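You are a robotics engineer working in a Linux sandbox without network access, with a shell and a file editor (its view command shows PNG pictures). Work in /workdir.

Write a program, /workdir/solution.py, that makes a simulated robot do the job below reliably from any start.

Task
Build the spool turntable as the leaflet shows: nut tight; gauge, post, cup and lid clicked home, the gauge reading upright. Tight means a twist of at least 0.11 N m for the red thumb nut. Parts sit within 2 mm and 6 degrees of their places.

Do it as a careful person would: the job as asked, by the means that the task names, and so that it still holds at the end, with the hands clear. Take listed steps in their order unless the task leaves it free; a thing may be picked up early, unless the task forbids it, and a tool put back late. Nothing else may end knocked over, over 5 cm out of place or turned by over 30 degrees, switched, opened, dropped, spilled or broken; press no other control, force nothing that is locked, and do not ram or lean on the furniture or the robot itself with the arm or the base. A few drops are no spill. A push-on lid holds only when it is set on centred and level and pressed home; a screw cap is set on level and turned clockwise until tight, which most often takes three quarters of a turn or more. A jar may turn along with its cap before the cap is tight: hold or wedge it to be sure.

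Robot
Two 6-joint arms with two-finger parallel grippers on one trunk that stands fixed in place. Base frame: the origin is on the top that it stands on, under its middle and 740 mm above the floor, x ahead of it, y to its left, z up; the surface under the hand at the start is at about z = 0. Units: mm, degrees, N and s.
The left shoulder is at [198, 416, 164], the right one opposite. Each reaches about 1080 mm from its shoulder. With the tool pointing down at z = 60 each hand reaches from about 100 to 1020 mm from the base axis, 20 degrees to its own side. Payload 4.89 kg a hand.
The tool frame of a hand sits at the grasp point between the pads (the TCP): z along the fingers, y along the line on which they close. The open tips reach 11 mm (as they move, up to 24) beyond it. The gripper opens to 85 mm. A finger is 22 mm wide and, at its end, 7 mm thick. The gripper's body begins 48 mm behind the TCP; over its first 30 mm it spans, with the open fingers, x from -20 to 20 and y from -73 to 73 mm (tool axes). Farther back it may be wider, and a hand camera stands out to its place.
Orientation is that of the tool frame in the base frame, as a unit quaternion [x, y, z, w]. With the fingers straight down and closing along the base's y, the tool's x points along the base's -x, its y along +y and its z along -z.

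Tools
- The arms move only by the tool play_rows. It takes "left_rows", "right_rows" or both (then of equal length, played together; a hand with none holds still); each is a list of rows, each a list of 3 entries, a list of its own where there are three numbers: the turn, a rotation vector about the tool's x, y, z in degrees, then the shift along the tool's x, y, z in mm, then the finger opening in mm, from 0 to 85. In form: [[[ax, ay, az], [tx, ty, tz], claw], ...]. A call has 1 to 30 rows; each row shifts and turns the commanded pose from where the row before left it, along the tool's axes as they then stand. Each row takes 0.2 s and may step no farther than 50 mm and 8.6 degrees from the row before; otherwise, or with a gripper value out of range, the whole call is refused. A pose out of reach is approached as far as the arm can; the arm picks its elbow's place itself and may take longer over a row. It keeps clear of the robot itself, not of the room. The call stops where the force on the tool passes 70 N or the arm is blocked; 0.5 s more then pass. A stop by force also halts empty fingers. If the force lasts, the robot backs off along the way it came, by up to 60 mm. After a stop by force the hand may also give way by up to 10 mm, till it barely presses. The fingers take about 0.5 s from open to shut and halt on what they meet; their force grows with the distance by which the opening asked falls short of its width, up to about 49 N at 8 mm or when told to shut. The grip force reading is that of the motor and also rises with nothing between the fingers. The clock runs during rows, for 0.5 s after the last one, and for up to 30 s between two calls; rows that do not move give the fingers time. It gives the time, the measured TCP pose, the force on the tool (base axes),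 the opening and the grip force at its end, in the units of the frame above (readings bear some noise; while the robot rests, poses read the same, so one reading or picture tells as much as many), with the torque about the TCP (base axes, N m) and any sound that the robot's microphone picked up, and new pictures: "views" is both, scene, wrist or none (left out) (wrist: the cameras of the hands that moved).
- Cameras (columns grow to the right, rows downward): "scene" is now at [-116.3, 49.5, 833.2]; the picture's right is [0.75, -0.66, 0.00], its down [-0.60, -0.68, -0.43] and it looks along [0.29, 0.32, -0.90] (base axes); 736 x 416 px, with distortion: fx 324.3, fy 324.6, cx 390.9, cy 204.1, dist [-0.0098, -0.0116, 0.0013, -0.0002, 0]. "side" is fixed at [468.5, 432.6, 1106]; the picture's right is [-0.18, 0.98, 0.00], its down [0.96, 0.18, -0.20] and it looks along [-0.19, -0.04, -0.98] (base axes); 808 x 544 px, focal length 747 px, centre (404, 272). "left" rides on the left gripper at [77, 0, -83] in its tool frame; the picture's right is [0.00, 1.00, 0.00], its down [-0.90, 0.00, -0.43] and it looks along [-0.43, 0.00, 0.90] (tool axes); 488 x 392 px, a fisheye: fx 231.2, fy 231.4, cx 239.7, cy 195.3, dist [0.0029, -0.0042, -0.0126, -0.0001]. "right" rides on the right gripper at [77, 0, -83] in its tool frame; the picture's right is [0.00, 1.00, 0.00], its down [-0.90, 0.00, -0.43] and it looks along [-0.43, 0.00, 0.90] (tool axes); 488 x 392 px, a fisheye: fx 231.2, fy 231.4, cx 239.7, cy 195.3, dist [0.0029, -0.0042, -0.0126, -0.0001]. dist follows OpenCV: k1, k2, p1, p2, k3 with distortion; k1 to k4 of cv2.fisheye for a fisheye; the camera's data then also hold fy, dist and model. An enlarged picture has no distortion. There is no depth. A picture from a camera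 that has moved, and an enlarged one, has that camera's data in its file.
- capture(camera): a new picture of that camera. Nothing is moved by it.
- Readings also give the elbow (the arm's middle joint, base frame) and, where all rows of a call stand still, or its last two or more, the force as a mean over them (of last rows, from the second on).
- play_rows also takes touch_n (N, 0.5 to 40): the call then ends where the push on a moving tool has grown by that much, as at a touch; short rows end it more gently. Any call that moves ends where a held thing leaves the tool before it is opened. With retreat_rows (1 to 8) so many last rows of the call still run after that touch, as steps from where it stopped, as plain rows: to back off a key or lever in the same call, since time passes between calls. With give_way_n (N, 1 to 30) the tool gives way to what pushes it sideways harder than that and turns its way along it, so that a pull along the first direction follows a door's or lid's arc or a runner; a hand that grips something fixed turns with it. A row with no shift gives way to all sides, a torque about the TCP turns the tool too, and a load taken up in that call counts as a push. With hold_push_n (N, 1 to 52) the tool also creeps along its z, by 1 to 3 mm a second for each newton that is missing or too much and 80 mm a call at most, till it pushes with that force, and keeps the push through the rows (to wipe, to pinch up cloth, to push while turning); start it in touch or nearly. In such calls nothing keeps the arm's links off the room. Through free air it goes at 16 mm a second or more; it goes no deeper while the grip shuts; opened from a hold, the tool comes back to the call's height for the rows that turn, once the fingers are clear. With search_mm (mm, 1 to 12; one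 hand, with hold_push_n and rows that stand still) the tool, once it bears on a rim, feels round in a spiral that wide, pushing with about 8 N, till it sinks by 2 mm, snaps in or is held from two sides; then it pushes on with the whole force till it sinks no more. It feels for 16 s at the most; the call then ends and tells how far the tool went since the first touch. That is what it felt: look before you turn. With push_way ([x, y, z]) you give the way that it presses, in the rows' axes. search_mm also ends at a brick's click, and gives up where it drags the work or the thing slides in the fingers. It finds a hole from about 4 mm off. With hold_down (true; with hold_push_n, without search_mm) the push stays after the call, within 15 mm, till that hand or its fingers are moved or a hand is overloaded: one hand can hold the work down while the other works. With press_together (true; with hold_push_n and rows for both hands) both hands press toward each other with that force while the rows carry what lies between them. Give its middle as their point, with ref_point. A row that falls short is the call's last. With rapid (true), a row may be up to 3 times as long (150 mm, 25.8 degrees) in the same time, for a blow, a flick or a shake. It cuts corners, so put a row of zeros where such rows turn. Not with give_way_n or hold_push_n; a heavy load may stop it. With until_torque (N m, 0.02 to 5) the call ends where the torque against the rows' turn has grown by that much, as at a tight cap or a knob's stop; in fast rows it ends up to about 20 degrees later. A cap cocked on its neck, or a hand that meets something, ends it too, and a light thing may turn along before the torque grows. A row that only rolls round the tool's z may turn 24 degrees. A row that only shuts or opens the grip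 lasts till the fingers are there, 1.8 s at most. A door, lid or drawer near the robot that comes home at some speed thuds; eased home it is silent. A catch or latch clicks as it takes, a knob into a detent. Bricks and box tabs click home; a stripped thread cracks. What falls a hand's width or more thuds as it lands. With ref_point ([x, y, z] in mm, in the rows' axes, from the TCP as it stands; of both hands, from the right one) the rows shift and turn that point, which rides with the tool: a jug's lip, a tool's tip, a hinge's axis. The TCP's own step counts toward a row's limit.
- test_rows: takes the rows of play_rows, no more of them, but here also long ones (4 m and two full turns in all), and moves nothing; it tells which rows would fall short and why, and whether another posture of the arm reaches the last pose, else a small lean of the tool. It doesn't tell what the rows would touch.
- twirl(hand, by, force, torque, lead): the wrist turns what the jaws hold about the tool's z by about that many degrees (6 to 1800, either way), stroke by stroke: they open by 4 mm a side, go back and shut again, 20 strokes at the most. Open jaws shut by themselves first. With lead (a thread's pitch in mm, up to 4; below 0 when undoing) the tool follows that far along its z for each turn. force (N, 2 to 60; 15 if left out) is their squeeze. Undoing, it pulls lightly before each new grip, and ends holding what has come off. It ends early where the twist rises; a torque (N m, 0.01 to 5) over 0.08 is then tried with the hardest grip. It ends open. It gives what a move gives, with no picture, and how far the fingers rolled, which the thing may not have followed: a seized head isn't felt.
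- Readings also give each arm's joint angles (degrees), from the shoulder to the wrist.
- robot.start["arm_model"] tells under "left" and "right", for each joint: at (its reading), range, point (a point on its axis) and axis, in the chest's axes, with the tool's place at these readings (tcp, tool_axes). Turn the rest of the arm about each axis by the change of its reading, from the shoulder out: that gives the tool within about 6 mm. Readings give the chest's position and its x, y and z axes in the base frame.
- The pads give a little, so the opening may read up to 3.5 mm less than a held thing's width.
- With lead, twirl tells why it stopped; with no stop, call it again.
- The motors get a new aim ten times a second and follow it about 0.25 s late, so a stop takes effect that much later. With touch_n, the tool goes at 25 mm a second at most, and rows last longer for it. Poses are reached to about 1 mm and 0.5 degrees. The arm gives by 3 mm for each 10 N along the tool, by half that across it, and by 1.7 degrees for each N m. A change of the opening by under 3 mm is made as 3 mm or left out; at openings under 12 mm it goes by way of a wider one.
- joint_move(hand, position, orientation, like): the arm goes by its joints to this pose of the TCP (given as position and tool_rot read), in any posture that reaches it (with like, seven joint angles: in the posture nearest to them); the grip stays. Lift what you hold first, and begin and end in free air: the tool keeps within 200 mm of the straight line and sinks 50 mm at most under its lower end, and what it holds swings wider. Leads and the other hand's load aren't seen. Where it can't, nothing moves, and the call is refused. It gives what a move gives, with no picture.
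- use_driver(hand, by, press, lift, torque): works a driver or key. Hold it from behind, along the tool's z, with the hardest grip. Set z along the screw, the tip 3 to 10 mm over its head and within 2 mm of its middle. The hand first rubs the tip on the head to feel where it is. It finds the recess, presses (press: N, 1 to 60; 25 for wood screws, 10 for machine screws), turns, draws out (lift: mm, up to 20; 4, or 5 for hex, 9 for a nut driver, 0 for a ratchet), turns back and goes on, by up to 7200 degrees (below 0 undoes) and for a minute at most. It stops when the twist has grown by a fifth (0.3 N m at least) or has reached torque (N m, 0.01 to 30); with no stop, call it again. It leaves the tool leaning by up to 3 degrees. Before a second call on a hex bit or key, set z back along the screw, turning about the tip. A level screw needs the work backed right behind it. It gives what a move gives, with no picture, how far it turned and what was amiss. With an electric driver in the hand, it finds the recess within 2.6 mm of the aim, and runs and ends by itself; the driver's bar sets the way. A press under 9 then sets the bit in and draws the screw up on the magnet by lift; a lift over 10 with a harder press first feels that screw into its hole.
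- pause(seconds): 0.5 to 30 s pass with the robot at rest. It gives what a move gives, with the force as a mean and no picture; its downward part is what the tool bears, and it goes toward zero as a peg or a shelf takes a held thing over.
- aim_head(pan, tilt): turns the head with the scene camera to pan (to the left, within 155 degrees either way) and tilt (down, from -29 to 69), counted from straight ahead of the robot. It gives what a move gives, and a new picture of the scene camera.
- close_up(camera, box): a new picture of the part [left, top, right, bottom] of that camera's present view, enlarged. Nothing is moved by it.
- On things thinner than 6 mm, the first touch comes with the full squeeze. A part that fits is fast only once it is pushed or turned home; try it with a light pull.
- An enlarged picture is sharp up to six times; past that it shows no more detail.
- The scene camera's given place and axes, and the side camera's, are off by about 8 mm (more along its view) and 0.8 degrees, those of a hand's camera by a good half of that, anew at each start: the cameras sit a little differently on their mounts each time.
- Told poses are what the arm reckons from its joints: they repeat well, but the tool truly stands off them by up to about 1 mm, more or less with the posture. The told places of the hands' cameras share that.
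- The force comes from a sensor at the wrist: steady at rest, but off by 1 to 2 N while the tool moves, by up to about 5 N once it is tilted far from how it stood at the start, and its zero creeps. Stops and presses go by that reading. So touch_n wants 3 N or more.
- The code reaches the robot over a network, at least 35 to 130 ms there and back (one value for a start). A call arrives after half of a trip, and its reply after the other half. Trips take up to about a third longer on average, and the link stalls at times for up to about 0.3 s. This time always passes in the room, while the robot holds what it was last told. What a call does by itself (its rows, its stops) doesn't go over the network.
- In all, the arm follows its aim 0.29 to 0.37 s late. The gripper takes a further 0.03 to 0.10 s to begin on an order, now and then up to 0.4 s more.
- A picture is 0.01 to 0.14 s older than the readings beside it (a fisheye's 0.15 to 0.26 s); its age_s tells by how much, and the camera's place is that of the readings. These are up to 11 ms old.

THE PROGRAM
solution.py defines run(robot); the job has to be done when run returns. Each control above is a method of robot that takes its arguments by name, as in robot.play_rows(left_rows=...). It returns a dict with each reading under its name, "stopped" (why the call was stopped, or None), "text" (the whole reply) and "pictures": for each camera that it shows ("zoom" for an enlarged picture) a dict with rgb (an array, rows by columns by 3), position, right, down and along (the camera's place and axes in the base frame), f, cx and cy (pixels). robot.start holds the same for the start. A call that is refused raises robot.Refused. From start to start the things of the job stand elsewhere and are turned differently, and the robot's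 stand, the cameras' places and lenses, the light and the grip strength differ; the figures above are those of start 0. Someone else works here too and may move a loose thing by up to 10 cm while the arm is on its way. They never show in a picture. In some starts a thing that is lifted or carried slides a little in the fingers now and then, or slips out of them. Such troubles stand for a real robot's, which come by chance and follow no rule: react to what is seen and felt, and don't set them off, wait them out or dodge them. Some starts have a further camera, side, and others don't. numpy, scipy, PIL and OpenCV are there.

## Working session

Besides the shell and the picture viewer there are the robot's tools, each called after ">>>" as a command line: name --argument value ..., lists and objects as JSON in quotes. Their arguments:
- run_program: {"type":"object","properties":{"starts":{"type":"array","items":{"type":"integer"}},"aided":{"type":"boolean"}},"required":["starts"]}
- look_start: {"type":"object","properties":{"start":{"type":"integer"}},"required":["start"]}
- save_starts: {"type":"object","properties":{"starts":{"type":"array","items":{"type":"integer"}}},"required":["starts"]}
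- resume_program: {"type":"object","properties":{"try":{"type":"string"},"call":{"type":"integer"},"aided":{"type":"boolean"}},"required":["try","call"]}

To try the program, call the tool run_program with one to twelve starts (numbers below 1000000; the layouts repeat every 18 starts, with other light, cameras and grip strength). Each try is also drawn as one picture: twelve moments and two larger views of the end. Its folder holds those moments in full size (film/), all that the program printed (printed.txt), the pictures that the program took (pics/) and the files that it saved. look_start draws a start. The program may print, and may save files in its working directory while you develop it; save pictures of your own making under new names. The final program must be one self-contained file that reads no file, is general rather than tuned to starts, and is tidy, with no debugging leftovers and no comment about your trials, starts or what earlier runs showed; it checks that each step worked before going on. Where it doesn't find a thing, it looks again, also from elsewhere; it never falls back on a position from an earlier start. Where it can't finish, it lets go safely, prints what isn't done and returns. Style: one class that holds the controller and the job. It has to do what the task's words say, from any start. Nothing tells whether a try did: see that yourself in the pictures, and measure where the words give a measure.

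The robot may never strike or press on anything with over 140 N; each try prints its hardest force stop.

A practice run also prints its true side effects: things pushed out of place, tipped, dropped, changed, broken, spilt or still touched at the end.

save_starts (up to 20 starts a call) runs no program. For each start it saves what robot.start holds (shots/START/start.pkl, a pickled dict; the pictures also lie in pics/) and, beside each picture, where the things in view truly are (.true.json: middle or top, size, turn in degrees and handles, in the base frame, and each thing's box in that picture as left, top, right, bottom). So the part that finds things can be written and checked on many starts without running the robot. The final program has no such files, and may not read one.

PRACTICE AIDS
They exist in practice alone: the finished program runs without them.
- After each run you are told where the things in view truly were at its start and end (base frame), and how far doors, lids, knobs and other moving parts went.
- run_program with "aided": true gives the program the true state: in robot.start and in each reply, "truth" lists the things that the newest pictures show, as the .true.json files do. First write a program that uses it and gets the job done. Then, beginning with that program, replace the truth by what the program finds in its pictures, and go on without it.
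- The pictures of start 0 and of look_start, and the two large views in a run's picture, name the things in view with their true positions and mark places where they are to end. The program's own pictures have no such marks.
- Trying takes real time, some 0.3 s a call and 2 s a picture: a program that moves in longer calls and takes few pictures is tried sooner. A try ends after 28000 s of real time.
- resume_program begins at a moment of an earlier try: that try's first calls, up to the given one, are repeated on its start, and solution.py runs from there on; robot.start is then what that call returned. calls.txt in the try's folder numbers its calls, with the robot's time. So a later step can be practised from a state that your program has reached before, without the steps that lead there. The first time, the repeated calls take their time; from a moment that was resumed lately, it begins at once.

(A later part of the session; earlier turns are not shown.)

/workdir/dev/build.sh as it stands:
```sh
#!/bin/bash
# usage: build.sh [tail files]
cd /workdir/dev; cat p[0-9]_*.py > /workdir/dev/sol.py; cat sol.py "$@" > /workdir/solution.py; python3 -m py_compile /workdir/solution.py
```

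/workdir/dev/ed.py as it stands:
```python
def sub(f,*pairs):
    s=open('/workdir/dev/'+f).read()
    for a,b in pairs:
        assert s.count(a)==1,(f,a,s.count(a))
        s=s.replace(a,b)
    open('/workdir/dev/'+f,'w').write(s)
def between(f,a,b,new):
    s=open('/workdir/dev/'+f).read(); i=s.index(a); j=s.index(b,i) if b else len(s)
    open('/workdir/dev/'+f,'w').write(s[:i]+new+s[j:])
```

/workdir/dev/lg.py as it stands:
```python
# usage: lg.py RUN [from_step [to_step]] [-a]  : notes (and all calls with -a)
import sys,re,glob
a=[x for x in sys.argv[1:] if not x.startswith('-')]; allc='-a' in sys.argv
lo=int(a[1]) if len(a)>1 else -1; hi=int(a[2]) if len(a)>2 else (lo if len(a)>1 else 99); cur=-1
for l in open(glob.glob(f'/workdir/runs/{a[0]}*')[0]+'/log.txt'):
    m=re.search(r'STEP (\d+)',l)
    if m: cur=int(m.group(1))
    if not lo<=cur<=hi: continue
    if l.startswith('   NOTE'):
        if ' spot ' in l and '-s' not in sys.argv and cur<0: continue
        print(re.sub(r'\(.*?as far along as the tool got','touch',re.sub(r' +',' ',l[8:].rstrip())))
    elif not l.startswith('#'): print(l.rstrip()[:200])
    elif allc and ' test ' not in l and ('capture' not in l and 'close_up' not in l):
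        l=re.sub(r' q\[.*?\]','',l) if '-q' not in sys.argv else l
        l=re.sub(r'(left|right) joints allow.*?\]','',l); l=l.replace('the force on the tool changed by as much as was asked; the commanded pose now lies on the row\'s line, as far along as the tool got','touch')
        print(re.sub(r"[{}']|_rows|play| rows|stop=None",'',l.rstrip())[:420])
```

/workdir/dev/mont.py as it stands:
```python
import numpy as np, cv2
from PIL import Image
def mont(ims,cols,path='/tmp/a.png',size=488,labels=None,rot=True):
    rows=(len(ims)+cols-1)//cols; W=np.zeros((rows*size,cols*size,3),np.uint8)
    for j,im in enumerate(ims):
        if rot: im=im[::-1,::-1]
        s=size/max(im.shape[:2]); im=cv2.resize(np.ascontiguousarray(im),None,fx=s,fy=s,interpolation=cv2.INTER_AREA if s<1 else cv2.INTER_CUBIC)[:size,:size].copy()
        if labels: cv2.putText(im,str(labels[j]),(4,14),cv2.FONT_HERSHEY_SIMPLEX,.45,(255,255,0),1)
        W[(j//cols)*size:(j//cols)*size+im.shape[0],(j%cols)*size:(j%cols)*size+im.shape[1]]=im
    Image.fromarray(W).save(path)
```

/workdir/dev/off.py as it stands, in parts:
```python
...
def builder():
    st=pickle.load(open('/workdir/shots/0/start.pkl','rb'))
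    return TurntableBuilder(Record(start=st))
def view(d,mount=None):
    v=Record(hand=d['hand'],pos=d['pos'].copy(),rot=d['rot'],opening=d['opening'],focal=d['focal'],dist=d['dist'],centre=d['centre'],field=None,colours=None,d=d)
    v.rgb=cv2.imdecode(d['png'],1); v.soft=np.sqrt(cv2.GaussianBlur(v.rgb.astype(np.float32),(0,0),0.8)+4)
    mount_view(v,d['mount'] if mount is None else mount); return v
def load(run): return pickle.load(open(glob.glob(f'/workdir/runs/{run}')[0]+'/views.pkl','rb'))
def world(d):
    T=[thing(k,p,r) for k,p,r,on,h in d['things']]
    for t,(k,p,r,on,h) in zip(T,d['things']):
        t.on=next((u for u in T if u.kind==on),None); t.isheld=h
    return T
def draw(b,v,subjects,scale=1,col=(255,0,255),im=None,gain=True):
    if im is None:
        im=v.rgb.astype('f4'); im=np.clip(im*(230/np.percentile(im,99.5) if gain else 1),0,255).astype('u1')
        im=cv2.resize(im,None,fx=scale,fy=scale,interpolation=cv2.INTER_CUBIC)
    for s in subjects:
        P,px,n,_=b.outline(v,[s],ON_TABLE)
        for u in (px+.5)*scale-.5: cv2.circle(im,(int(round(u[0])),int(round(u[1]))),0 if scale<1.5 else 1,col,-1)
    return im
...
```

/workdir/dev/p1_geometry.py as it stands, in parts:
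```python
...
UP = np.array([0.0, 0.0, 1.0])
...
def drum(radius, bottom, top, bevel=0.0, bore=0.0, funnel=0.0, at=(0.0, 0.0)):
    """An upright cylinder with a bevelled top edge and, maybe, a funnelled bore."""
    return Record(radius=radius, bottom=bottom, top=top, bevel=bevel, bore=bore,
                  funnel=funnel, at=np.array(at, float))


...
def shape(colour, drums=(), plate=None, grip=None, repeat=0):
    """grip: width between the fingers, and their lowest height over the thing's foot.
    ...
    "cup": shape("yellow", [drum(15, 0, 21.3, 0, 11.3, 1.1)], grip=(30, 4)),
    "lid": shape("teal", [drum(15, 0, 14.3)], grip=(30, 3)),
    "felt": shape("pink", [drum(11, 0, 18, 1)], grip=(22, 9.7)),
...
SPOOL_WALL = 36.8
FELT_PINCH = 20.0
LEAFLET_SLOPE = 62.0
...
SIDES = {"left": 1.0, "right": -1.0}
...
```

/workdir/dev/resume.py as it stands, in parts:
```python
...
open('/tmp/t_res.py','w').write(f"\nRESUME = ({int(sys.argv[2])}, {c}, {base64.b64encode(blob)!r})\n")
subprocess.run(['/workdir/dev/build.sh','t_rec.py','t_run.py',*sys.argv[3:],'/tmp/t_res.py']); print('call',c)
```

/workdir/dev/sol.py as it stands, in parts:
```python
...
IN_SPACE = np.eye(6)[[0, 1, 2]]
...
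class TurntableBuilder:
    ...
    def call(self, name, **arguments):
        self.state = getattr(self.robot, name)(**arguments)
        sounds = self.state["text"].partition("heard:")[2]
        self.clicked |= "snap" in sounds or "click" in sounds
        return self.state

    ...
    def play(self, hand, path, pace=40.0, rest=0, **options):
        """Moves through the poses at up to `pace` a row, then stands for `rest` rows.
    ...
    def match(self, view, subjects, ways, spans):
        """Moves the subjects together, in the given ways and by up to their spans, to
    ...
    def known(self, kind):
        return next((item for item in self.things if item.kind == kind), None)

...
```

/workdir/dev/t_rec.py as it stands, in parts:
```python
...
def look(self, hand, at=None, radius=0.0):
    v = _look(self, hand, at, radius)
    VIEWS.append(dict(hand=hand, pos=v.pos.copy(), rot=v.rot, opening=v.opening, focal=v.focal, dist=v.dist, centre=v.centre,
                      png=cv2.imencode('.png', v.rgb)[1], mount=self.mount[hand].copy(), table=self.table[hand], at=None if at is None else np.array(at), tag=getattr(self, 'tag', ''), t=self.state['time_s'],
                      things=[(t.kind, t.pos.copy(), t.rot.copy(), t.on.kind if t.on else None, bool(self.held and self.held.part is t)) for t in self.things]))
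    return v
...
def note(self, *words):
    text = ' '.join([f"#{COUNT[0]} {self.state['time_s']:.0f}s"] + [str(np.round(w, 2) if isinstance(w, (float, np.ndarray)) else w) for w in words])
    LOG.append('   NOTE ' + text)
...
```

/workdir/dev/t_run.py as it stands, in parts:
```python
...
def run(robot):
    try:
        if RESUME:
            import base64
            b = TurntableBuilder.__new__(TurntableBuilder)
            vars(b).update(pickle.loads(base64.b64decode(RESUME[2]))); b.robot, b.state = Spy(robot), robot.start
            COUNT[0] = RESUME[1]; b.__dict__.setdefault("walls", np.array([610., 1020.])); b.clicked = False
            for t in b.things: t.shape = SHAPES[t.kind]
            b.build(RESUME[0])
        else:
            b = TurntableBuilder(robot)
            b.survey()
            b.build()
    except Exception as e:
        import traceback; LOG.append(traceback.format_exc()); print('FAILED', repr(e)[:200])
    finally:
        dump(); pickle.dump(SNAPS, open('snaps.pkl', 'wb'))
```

```bash
cd /workdir/dev; python3 lg.py 025_start11 12 17 | grep -v "plan\|held \|STEP 1[23]" | cut -c1-150
```

```text
#426 738s shift [32. 16. 0.] right (75, 0) 2.07
#429 742s base 0.66 [ 0.5 -0.47 0.04] [246.88 397.13 0. ] -97.18
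#432 745s base 0.6 [-0.39 0.29 -0. ] [246.7 397.58 0. ] -97.21
#436 753s grip platter 50.8 38.2 [-0.2 0.4 1.1] [-0.24 1.22 -0.1 ]
#437 756s shifted None [-6.2 -5.2 2.1]
#442 764s base 0.66 [3.28 1.9 0.27] [271.7 412.38 0. ] -105.36
#447 774s sight nut 0.81 [1.19 0.88 0. ] -0.0
#451 781s grip nut 21.9 38.9 [0.2 0.5 1. ] [-0.22 -0.15 0.01]
#452 781s sight nut 0.66 [-0.39 -0.22 0. ] -0.0
#453 781s in hand 0.7 [-1.38 0.04 1.31] [0. 0. 0.] [-0. -0. -0.] 21.9
#458 793s in hand 0.7 [-1.38 0.04 1.31] [-0.37 0.02 0.33] [ 0. 0.38 -0. ] 21.9
#459 793s base 0.61 [ 0.32 0.79 -0.01] [271.39 413.17 0. ] -105.44
#460 793s support 0.67 [-0.37 0.17 -0. ] [271.76 413.33 0. ] -105.44
#463 797s in hand 0.71 [-1.38 0.04 1.31] [-0.4 0.01 0.4 ] [ 0. 0.27 -0. ] 21.9
#465 800s over [ 0.35 0.05 -8.4 ] [ 0.36 0.33 -0. ]
#466 802s lowered stopped in row 5 touch 0.6 [-0.1 0.7 0.5]
#466 802s inserted 0.6 False
#468 808s caught True [0. 0. 0.] [ 2.7 3.6 -0.9]
#470 870s twirl 2.4 None
#471 932s twirl 5.8 None
#472 967s twirl 6.8 the twist at the wrist rose to the torque asked for
#475 971s base 0.61 [ 1.15 -0.16 0.01] [271.08 412.39 0. ] -105.43
#476 971s placed 0.82 [ 0.51 0.54 -0.94] [-0.41 0.74 -6.4 ]
#479 977s sight post 0.84 [-0.32 0.44 0. ] -0.0
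#483 985s grip post 15.6 39.0 [ 0.8 -0.2 1. ] [-0.67 0.04 0.11]
#484 985s sight post 0.56 [-0.83 0.6 0. ] -0.0
#485 985s in hand 0.6 [-1.33 -0.02 0.49] [0. 0. 0.] [ 0. 0. -0.] 15.6
#488 991s in hand 0.63 [-1.33 -0.02 0.49] [-0.1 -0.04 0.3 ] [ 0. -0.3 -0. ] 15.6
#489 991s base 0.73 [-0.45 -0.62 -0. ] [271.84 412.46 0. ] -105.42
#490 991s support 0.64 [0.41 0.28 0. ] [271.39 412.25 0. ] -105.42
#493 995s in hand 0.62 [-1.33 -0.02 0.49] [-0.01 -0.04 0.32] [ 0. -0.46 0. ] 15.6
#495 998s over [ -0.36 -0.02 -21.8 ] [-0.47 -0.58 -0. ]
#496 1000s lowered stopped in row 6 touch 13.5 [-0.9 0.3 0.6]
#497 1002s pressed 12 {} 10.3 [0.4 0.9 1.1] False
#498 1005s pressed 12 {} 2.2 [-1. -2.5 13.4] False
#499 1007s pressed 12 {} 0.0 [ 0.6 -0.1 11.2] False
#500 1009s pressed 25 {} 0.1 [-1.5 -4.2 25. ] False
#500 1009s inserted 0.9 False
#507 1023s pressed 36 {} 1.3 [-3.3 -7.4 35.8] True
#507 1023s pushed [ 0.14 0.55 -0.29] True
#510 1027s base 0.72 [-0.27 0.06 0. ] [271.48 412.52 0. ] -105.32
#511 1027s placed 0.78 [-0.36 0.34 0.25] [-0.25 0.41 -0.9 ]
#511 1027s STEP 14 cup
#514 1032s sight cup 0.74 [-0.98 0.6 0. ] -0.0
#518 1039s grip cup 29.9 38.6 [-0.2 0.3 0.8] [ 0.21 0.34 -0.39]
#519 1039s sight cup 0.55 [-0.27 0.17 0. ] -0.0
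#520 1039s in hand 0.62 [-1.27 -0.02 0.9 ] [-0. 0. 0.] [-0. 0. -0.] 29.9
#524 1049s in hand 0.6 [-1.27 -0.02 0.9 ] [-0.2 0.04 0.1 ] [-0. 0.23 0. ] 29.9
#525 1049s base 0.66 [-0.25 0.01 0. ] [271.6 412.73 0. ] -105.37
#526 1049s support 0.83 [-0.4 0.3 0. ] [290.36 325.09 12. ] -105.37
#529 1053s in hand 0.59 [-1.27 -0.02 0.9 ] [-0.2 0.01 0.14] [-0. 0.16 -0. ] 29.9
#530 1055s over [ -0.21 -0.11 -12.7 ] [0. 0. 0.]
#531 1057s lowered stopped in row 5 touch 7.2 [-0.1 -0.1 1.3]
#532 1059s pressed 8 {} 0.0 [-0.5 -1.4 6.7] False
#533 1062s pressed 8 {'search_mm': 3} 6.0 [0.2 0.3 1.3] False
#534 1064s pressed 12 {} 0.1 [-1.4 -3.6 12.8] False
#535 1066s pressed 25 {} 1.3 [-3.5 -7.1 24.6] True
#535 1066s inserted -0.2 True
#539 1072s base 0.69 [ 0.44 -0.62 -0.01] [271.91 412.04 0. ] -105.56
#540 1072s placed 0.7 [-0.58 0.27 0.63] [-0.43 0.34 0.21]
#540 1072s STEP 15 felt
#543 1078s sight felt 0.75 [-0.28 1.24 0. ] -0.0
#547 1084s grip felt 20.7 1.1 [0.4 0.3 1. ] [ 0.29 0.41 -0.79]
#548 1084s sight felt 0.47 [-0.78 0.17 0. ] -0.0
#549 1084s in hand 0.63 [-2.61 -0.64 2.84] [0. 0. 0.] [-0. 0. 0.] 20.7
#553 1094s in hand 0.55 [-2.61 -0.64 2.84] [-0.29 0.28 0.17] [0. 0.39 0. ] 20.7
#554 1094s base 0.69 [-0.12 0.19 -0. ] [271.81 412.24 0. ] -105.49
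#555 1094s support 0.84 [-0.42 0.22 -0. ] [290.41 325.03 50. ] -105.49
#558 1098s in hand 0.57 [-2.61 -0.64 2.84] [-0.07 0.31 -0.08] [0. 0.34 0. ] 20.7
#560 1101s over [ 0.01 -0.28 -10.7 ] [ 0. -0.67 0. ]
#561 1103s lowered None -0.2 [-0.6 -0.3 3.2]
#561 1103s inserted -0.2 False
#564 1107s base 0.74 [-0.14 -0.81 0. ] [272.58 411.95 0. ] -105.67
#565 1107s placed 0.71 [-0.32 -0.17 0.52] [-0.07 0.25 0.2 ]
#565 1107s STEP 16 lid
#569 1116s sight lid 0.63 [ 0.76 -0.06 0. ] -0.0
#573 1123s grip lid 29.9 39.1 [0.1 0.4 1.3] [ 0.75 0.1 -0.79]
#574 1123s sight lid 0.43 [0.5 0.47 0. ] -0.0
#575 1123s in hand 0.66 [-3.83 -0.54 3.93] [-0. -0. 0.] [-0. 0. -0.] 29.9
#579 1133s in hand 0.6 [-3.83 -0.54 3.93] [-0.95 0.3 0.91] [-0. 0.64 -0. ] 29.9
#579 1133s SLID
#580 1133s base 0.73 [ 0.37 0.81 -0. ] [271.69 412.04 0. ] -105.5
#581 1133s support 0.93 [-0.33 0.25 0. ] [290.22 325.24 50. ] -105.5
#584 1136s in hand 0.58 [-3.83 -0.54 3.93] [-0.17 -0. 0.15] [-0. 0.16 -0. ] 29.9
#586 1140s over [ -0.34 -0.22 -13.49] [-0.38 0.83 -0. ]
#587 1142s lowered stopped in row 4 touch 6.99 [ 0. -0.3 0.7]
#588 1144s pressed 12 {} 6.7 [-2.4 -1.9 11.3] False
#589 1146s pressed 12 {} 0.0 [-2.4 -1.5 11.6] False
#590 1149s pressed 25 {} 1.4 [-3.8 -5.8 25.4] True
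#590 1149s inserted -1.11 True
#594 1155s base 0.74 [-0.13 -0.29 -0. ] [272. 412.01 0. ] -105.36
#595 1155s placed 0.67 [ 0.53 -0.1 1.27] [0.28 0.52 1.11]
#595 1155s STEP 17 spool
#599 1164s sight spool 0.76 [1.28 1.07 0. ] -0.0
#603 1172s grip spool 26.0 38.7 [-0.1 -0.6 2.2] [0.04 0.17 1.17]
#604 1172s sight spool 0.76 [0.3 0.31 0. ] -0.0
#605 1172s in hand 0.85 [-0.18 0.09 1.17] [0. 0. 0.] [-0. 0. -0.] 26.0
#609 1183s in hand 0.81 [-0.18 0.09 1.17] [ 0.12 -0.27 -0.22] [ 0. 0.59 -0. ] 25.7
#610 1183s base 0.65 [-0.1 0.89 0.02] [271.65 412.83 0. ] -105.27
#611 1183s support 0.83 [-0.37 0.18 0.07] [278.47 437.29 31. ] -105.27
#614 1187s in hand 0.81 [-0.18 0.09 1.17] [ 0.02 -0.35 -0.46] [-0. 0.95 0. ] 25.7
#616 1191s over [ -2.87 -0.06 -17.88] [ 0.06 0.86 -0.01]
#617 1194s lowered None 0.88 [ 0.3 0.8 -0.1]
#617 1194s inserted 0.88 False
#620 1198s base 0.68 [ 0.7 -0.22 -0.13] [271.15 412.29 0. ] -105.39
#621 1198s placed 0.77 [-0.57 0.31 1.12] [-0.87 0.38 -0.73]
```

View /workdir/runs/025_start11/film.png

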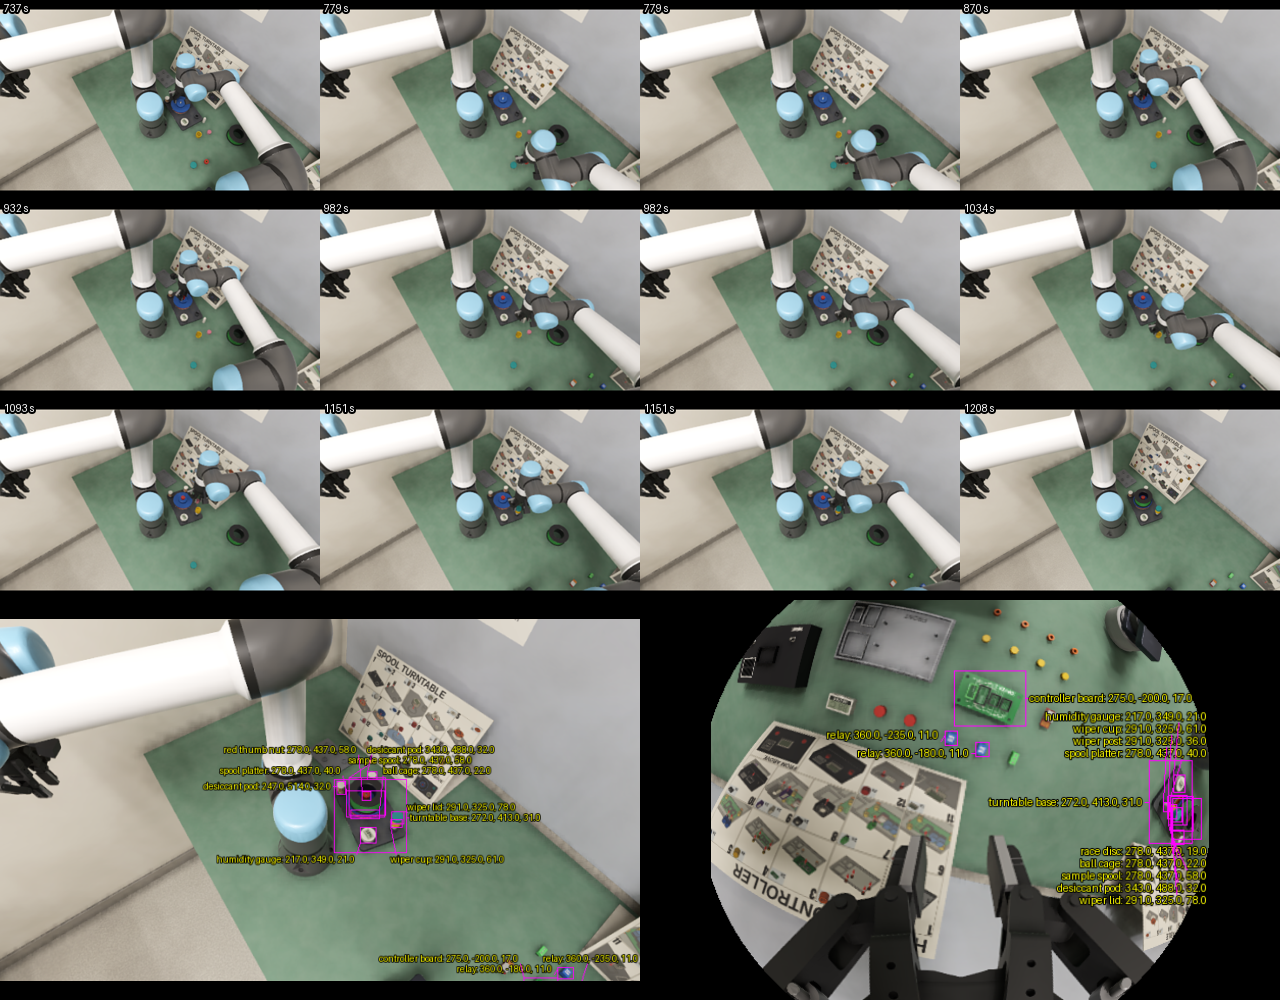

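```bash
cd /workdir/dev; python3 - <<'EOF'
from off import *
D=load('025_start11'); idx=[i for i,d in enumerate(D) if 1110<d['t']<1156 and d['dist'] is None]; print(idx)
b=builder(); ims=[]
for R,H in ((15,14.3),(15,13),(14.8,13),(14.8,14),(14.6,14),(15,12),(15.2,13)):
    out=[]
    for i in (idx[0],idx[1],idx[-1]):
        v=view(D[i]); b.things=world(D[i+1]); lid=b.known('lid'); lid.shape=shape('teal',[drum(R,0,H)]); p=lid.pos.copy()
        if i==idx[-1]: lid.pos=p=np.array([*b.known('cup').pos[:2],71.3])
        s=b.match(v,[lid],IN_SPACE,(4,4,6)); out.append('%.2f %s'%(s,(lid.pos-p)@v.rot))
        if (R,H)==(15,13): ims.append(draw(b,v,[lid],1))
    print(R,H,out)
mont(ims,3,size=500,rot=False)
EOF
```

```text
[39, 40, 41, 42, 44, 45, 47]
15 14.3 ['0.73 [-1.32  0.04  1.53]', '0.57 [-2.11 -0.47  2.33]', '0.67 [ 0.53 -0.1   1.27]']
15 13 ['0.77 [-1.23 -0.07  0.23]', '0.70 [-1.94 -0.48  0.84]', '0.76 [ 0.23 -0.07  0.37]']
14.8 13 ['0.77 [-0.26 -0.07 -1.22]', '0.70 [-1.03 -0.5  -0.19]', '0.76 [ 1.3  -0.09 -1.2 ]']
14.8 14 ['0.74 [-0.25  0.04 -0.35]', '0.58 [-1.08 -0.47  0.86]', '0.68 [ 1.54 -0.12 -0.53]']
14.6 14 ['0.72 [ 0.92  0.03 -2.04]', '0.56 [ 0.   -0.49 -0.36]', '0.66 [ 2.67 -0.14 -2.17]']
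15 12 ['0.73 [-0.41  0.01 -1.48]', '0.61 [-1.27 -0.46 -0.82]', '0.76 [ 0.86 -0.08 -1.36]']
15.2 13 ['0.77 [-2.15 -0.08  1.71]', '0.71 [-2.89 -0.46  1.92]', '0.74 [-0.55 -0.07  1.59]']
```

View /tmp/a.png

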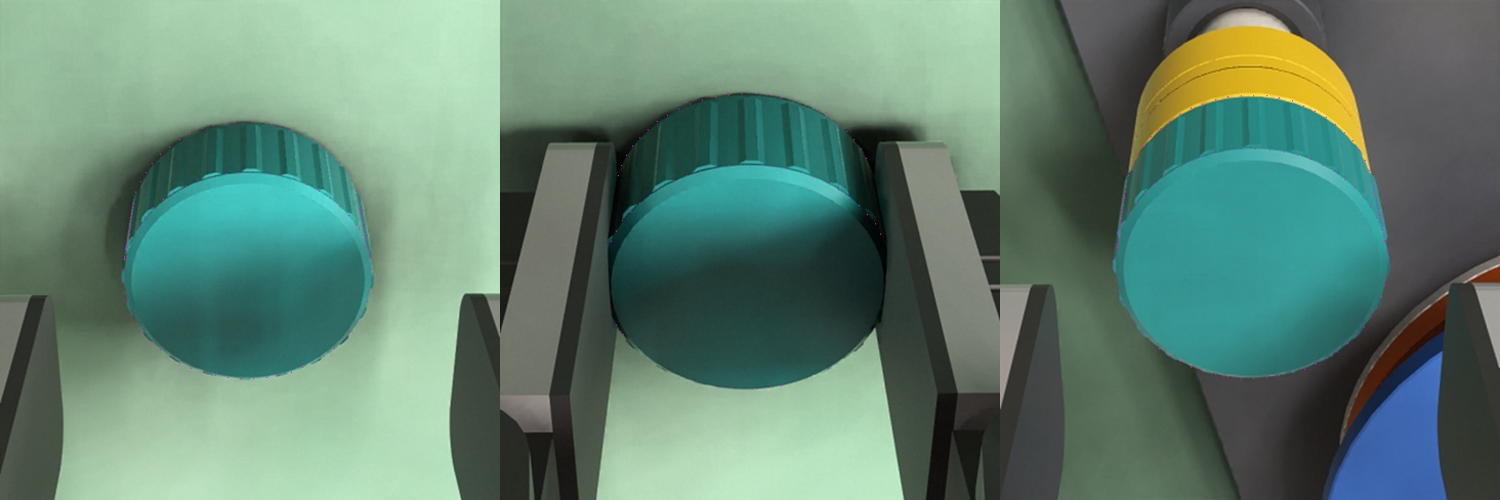

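```bash
cd /workdir/dev; python3 - <<'EOF'
from off import *
D=load('025_start11'); idx=[39,40,47]
b=builder()
for R,H,B in ((15,14,1),(14.9,14,1),(15,14,.8),(14.8,14,.8),(15,14.3,1),(15,13.5,1)):
    out=[]
    for i in idx:
        v=view(D[i]); b.things=world(D[i+1]); lid=b.known('lid'); lid.shape=shape('teal',[drum(R,0,H,B)]); p=lid.pos.copy()
        if i==idx[-1]: lid.pos=p=np.array([*b.known('cup').pos[:2],71.3])
        s=b.match(v,[lid],IN_SPACE,(4,4,6)); out.append('%.2f %s'%(s,(lid.pos-p)@v.rot))
    print(R,H,B,out)
EOF
python3 - <<'EOF'
from ed import *
sub('p1_geometry.py',('[drum(15, 0, 14.3)]','[drum(15, 0, 14, 1)]'),('FELT_PINCH = 20.0','FELT_PINCH = 19.5'))
sub('t_run.py',("print('FAILED', repr(e)[:200])\n","""print('FAILED', repr(e)[:200])
        try:
            hand = min(SIDES, key=lambda h: np.linalg.norm(b.aim[h][0][:2] - (280, 430)))
            b.note('after trouble', hand); b.held = None; b.look(hand); b.call('pause', seconds=3); b.look(hand)
            pos, rot = b.aim[hand]; b.play(hand, [(pos + 120 * UP, rot)], 20, rest=3); b.look(hand)
        except Exception: pass
"""))
EOF
./build.sh t_rec.py t_run.py
```

```text
15 14 1 ['0.74 [-1.23  0.04  0.27]', '0.64 [-1.78 -0.49  0.7 ]', '0.71 [ 0.56 -0.04 -0.14]']
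14.9 14 1 ['0.74 [-0.7   0.03 -0.51]', '0.63 [-1.32 -0.51  0.18]', '0.70 [ 1.14 -0.06 -0.98]']
15 14 0.8 ['0.71 [-1.82  0.02  1.24]', '0.62 [-2.17 -0.48  1.26]', '0.68 [-0.12  0.01  0.92]']
14.8 14 0.8 ['0.71 [-0.86  0.05 -0.17]', '0.63 [-1.22 -0.49  0.16]', '0.69 [ 1.   -0.   -0.72]']
15 14.3 1 ['0.74 [-1.3   0.03  0.65]', '0.62 [-1.9  -0.5   1.11]', '0.70 [ 0.71 -0.05 -0.04]']
15 13.5 1 ['0.73 [-1.09  0.05 -0.4 ]', '0.63 [-1.57 -0.47 -0.03]', '0.71 [ 0.59 -0.04 -0.67]']
```

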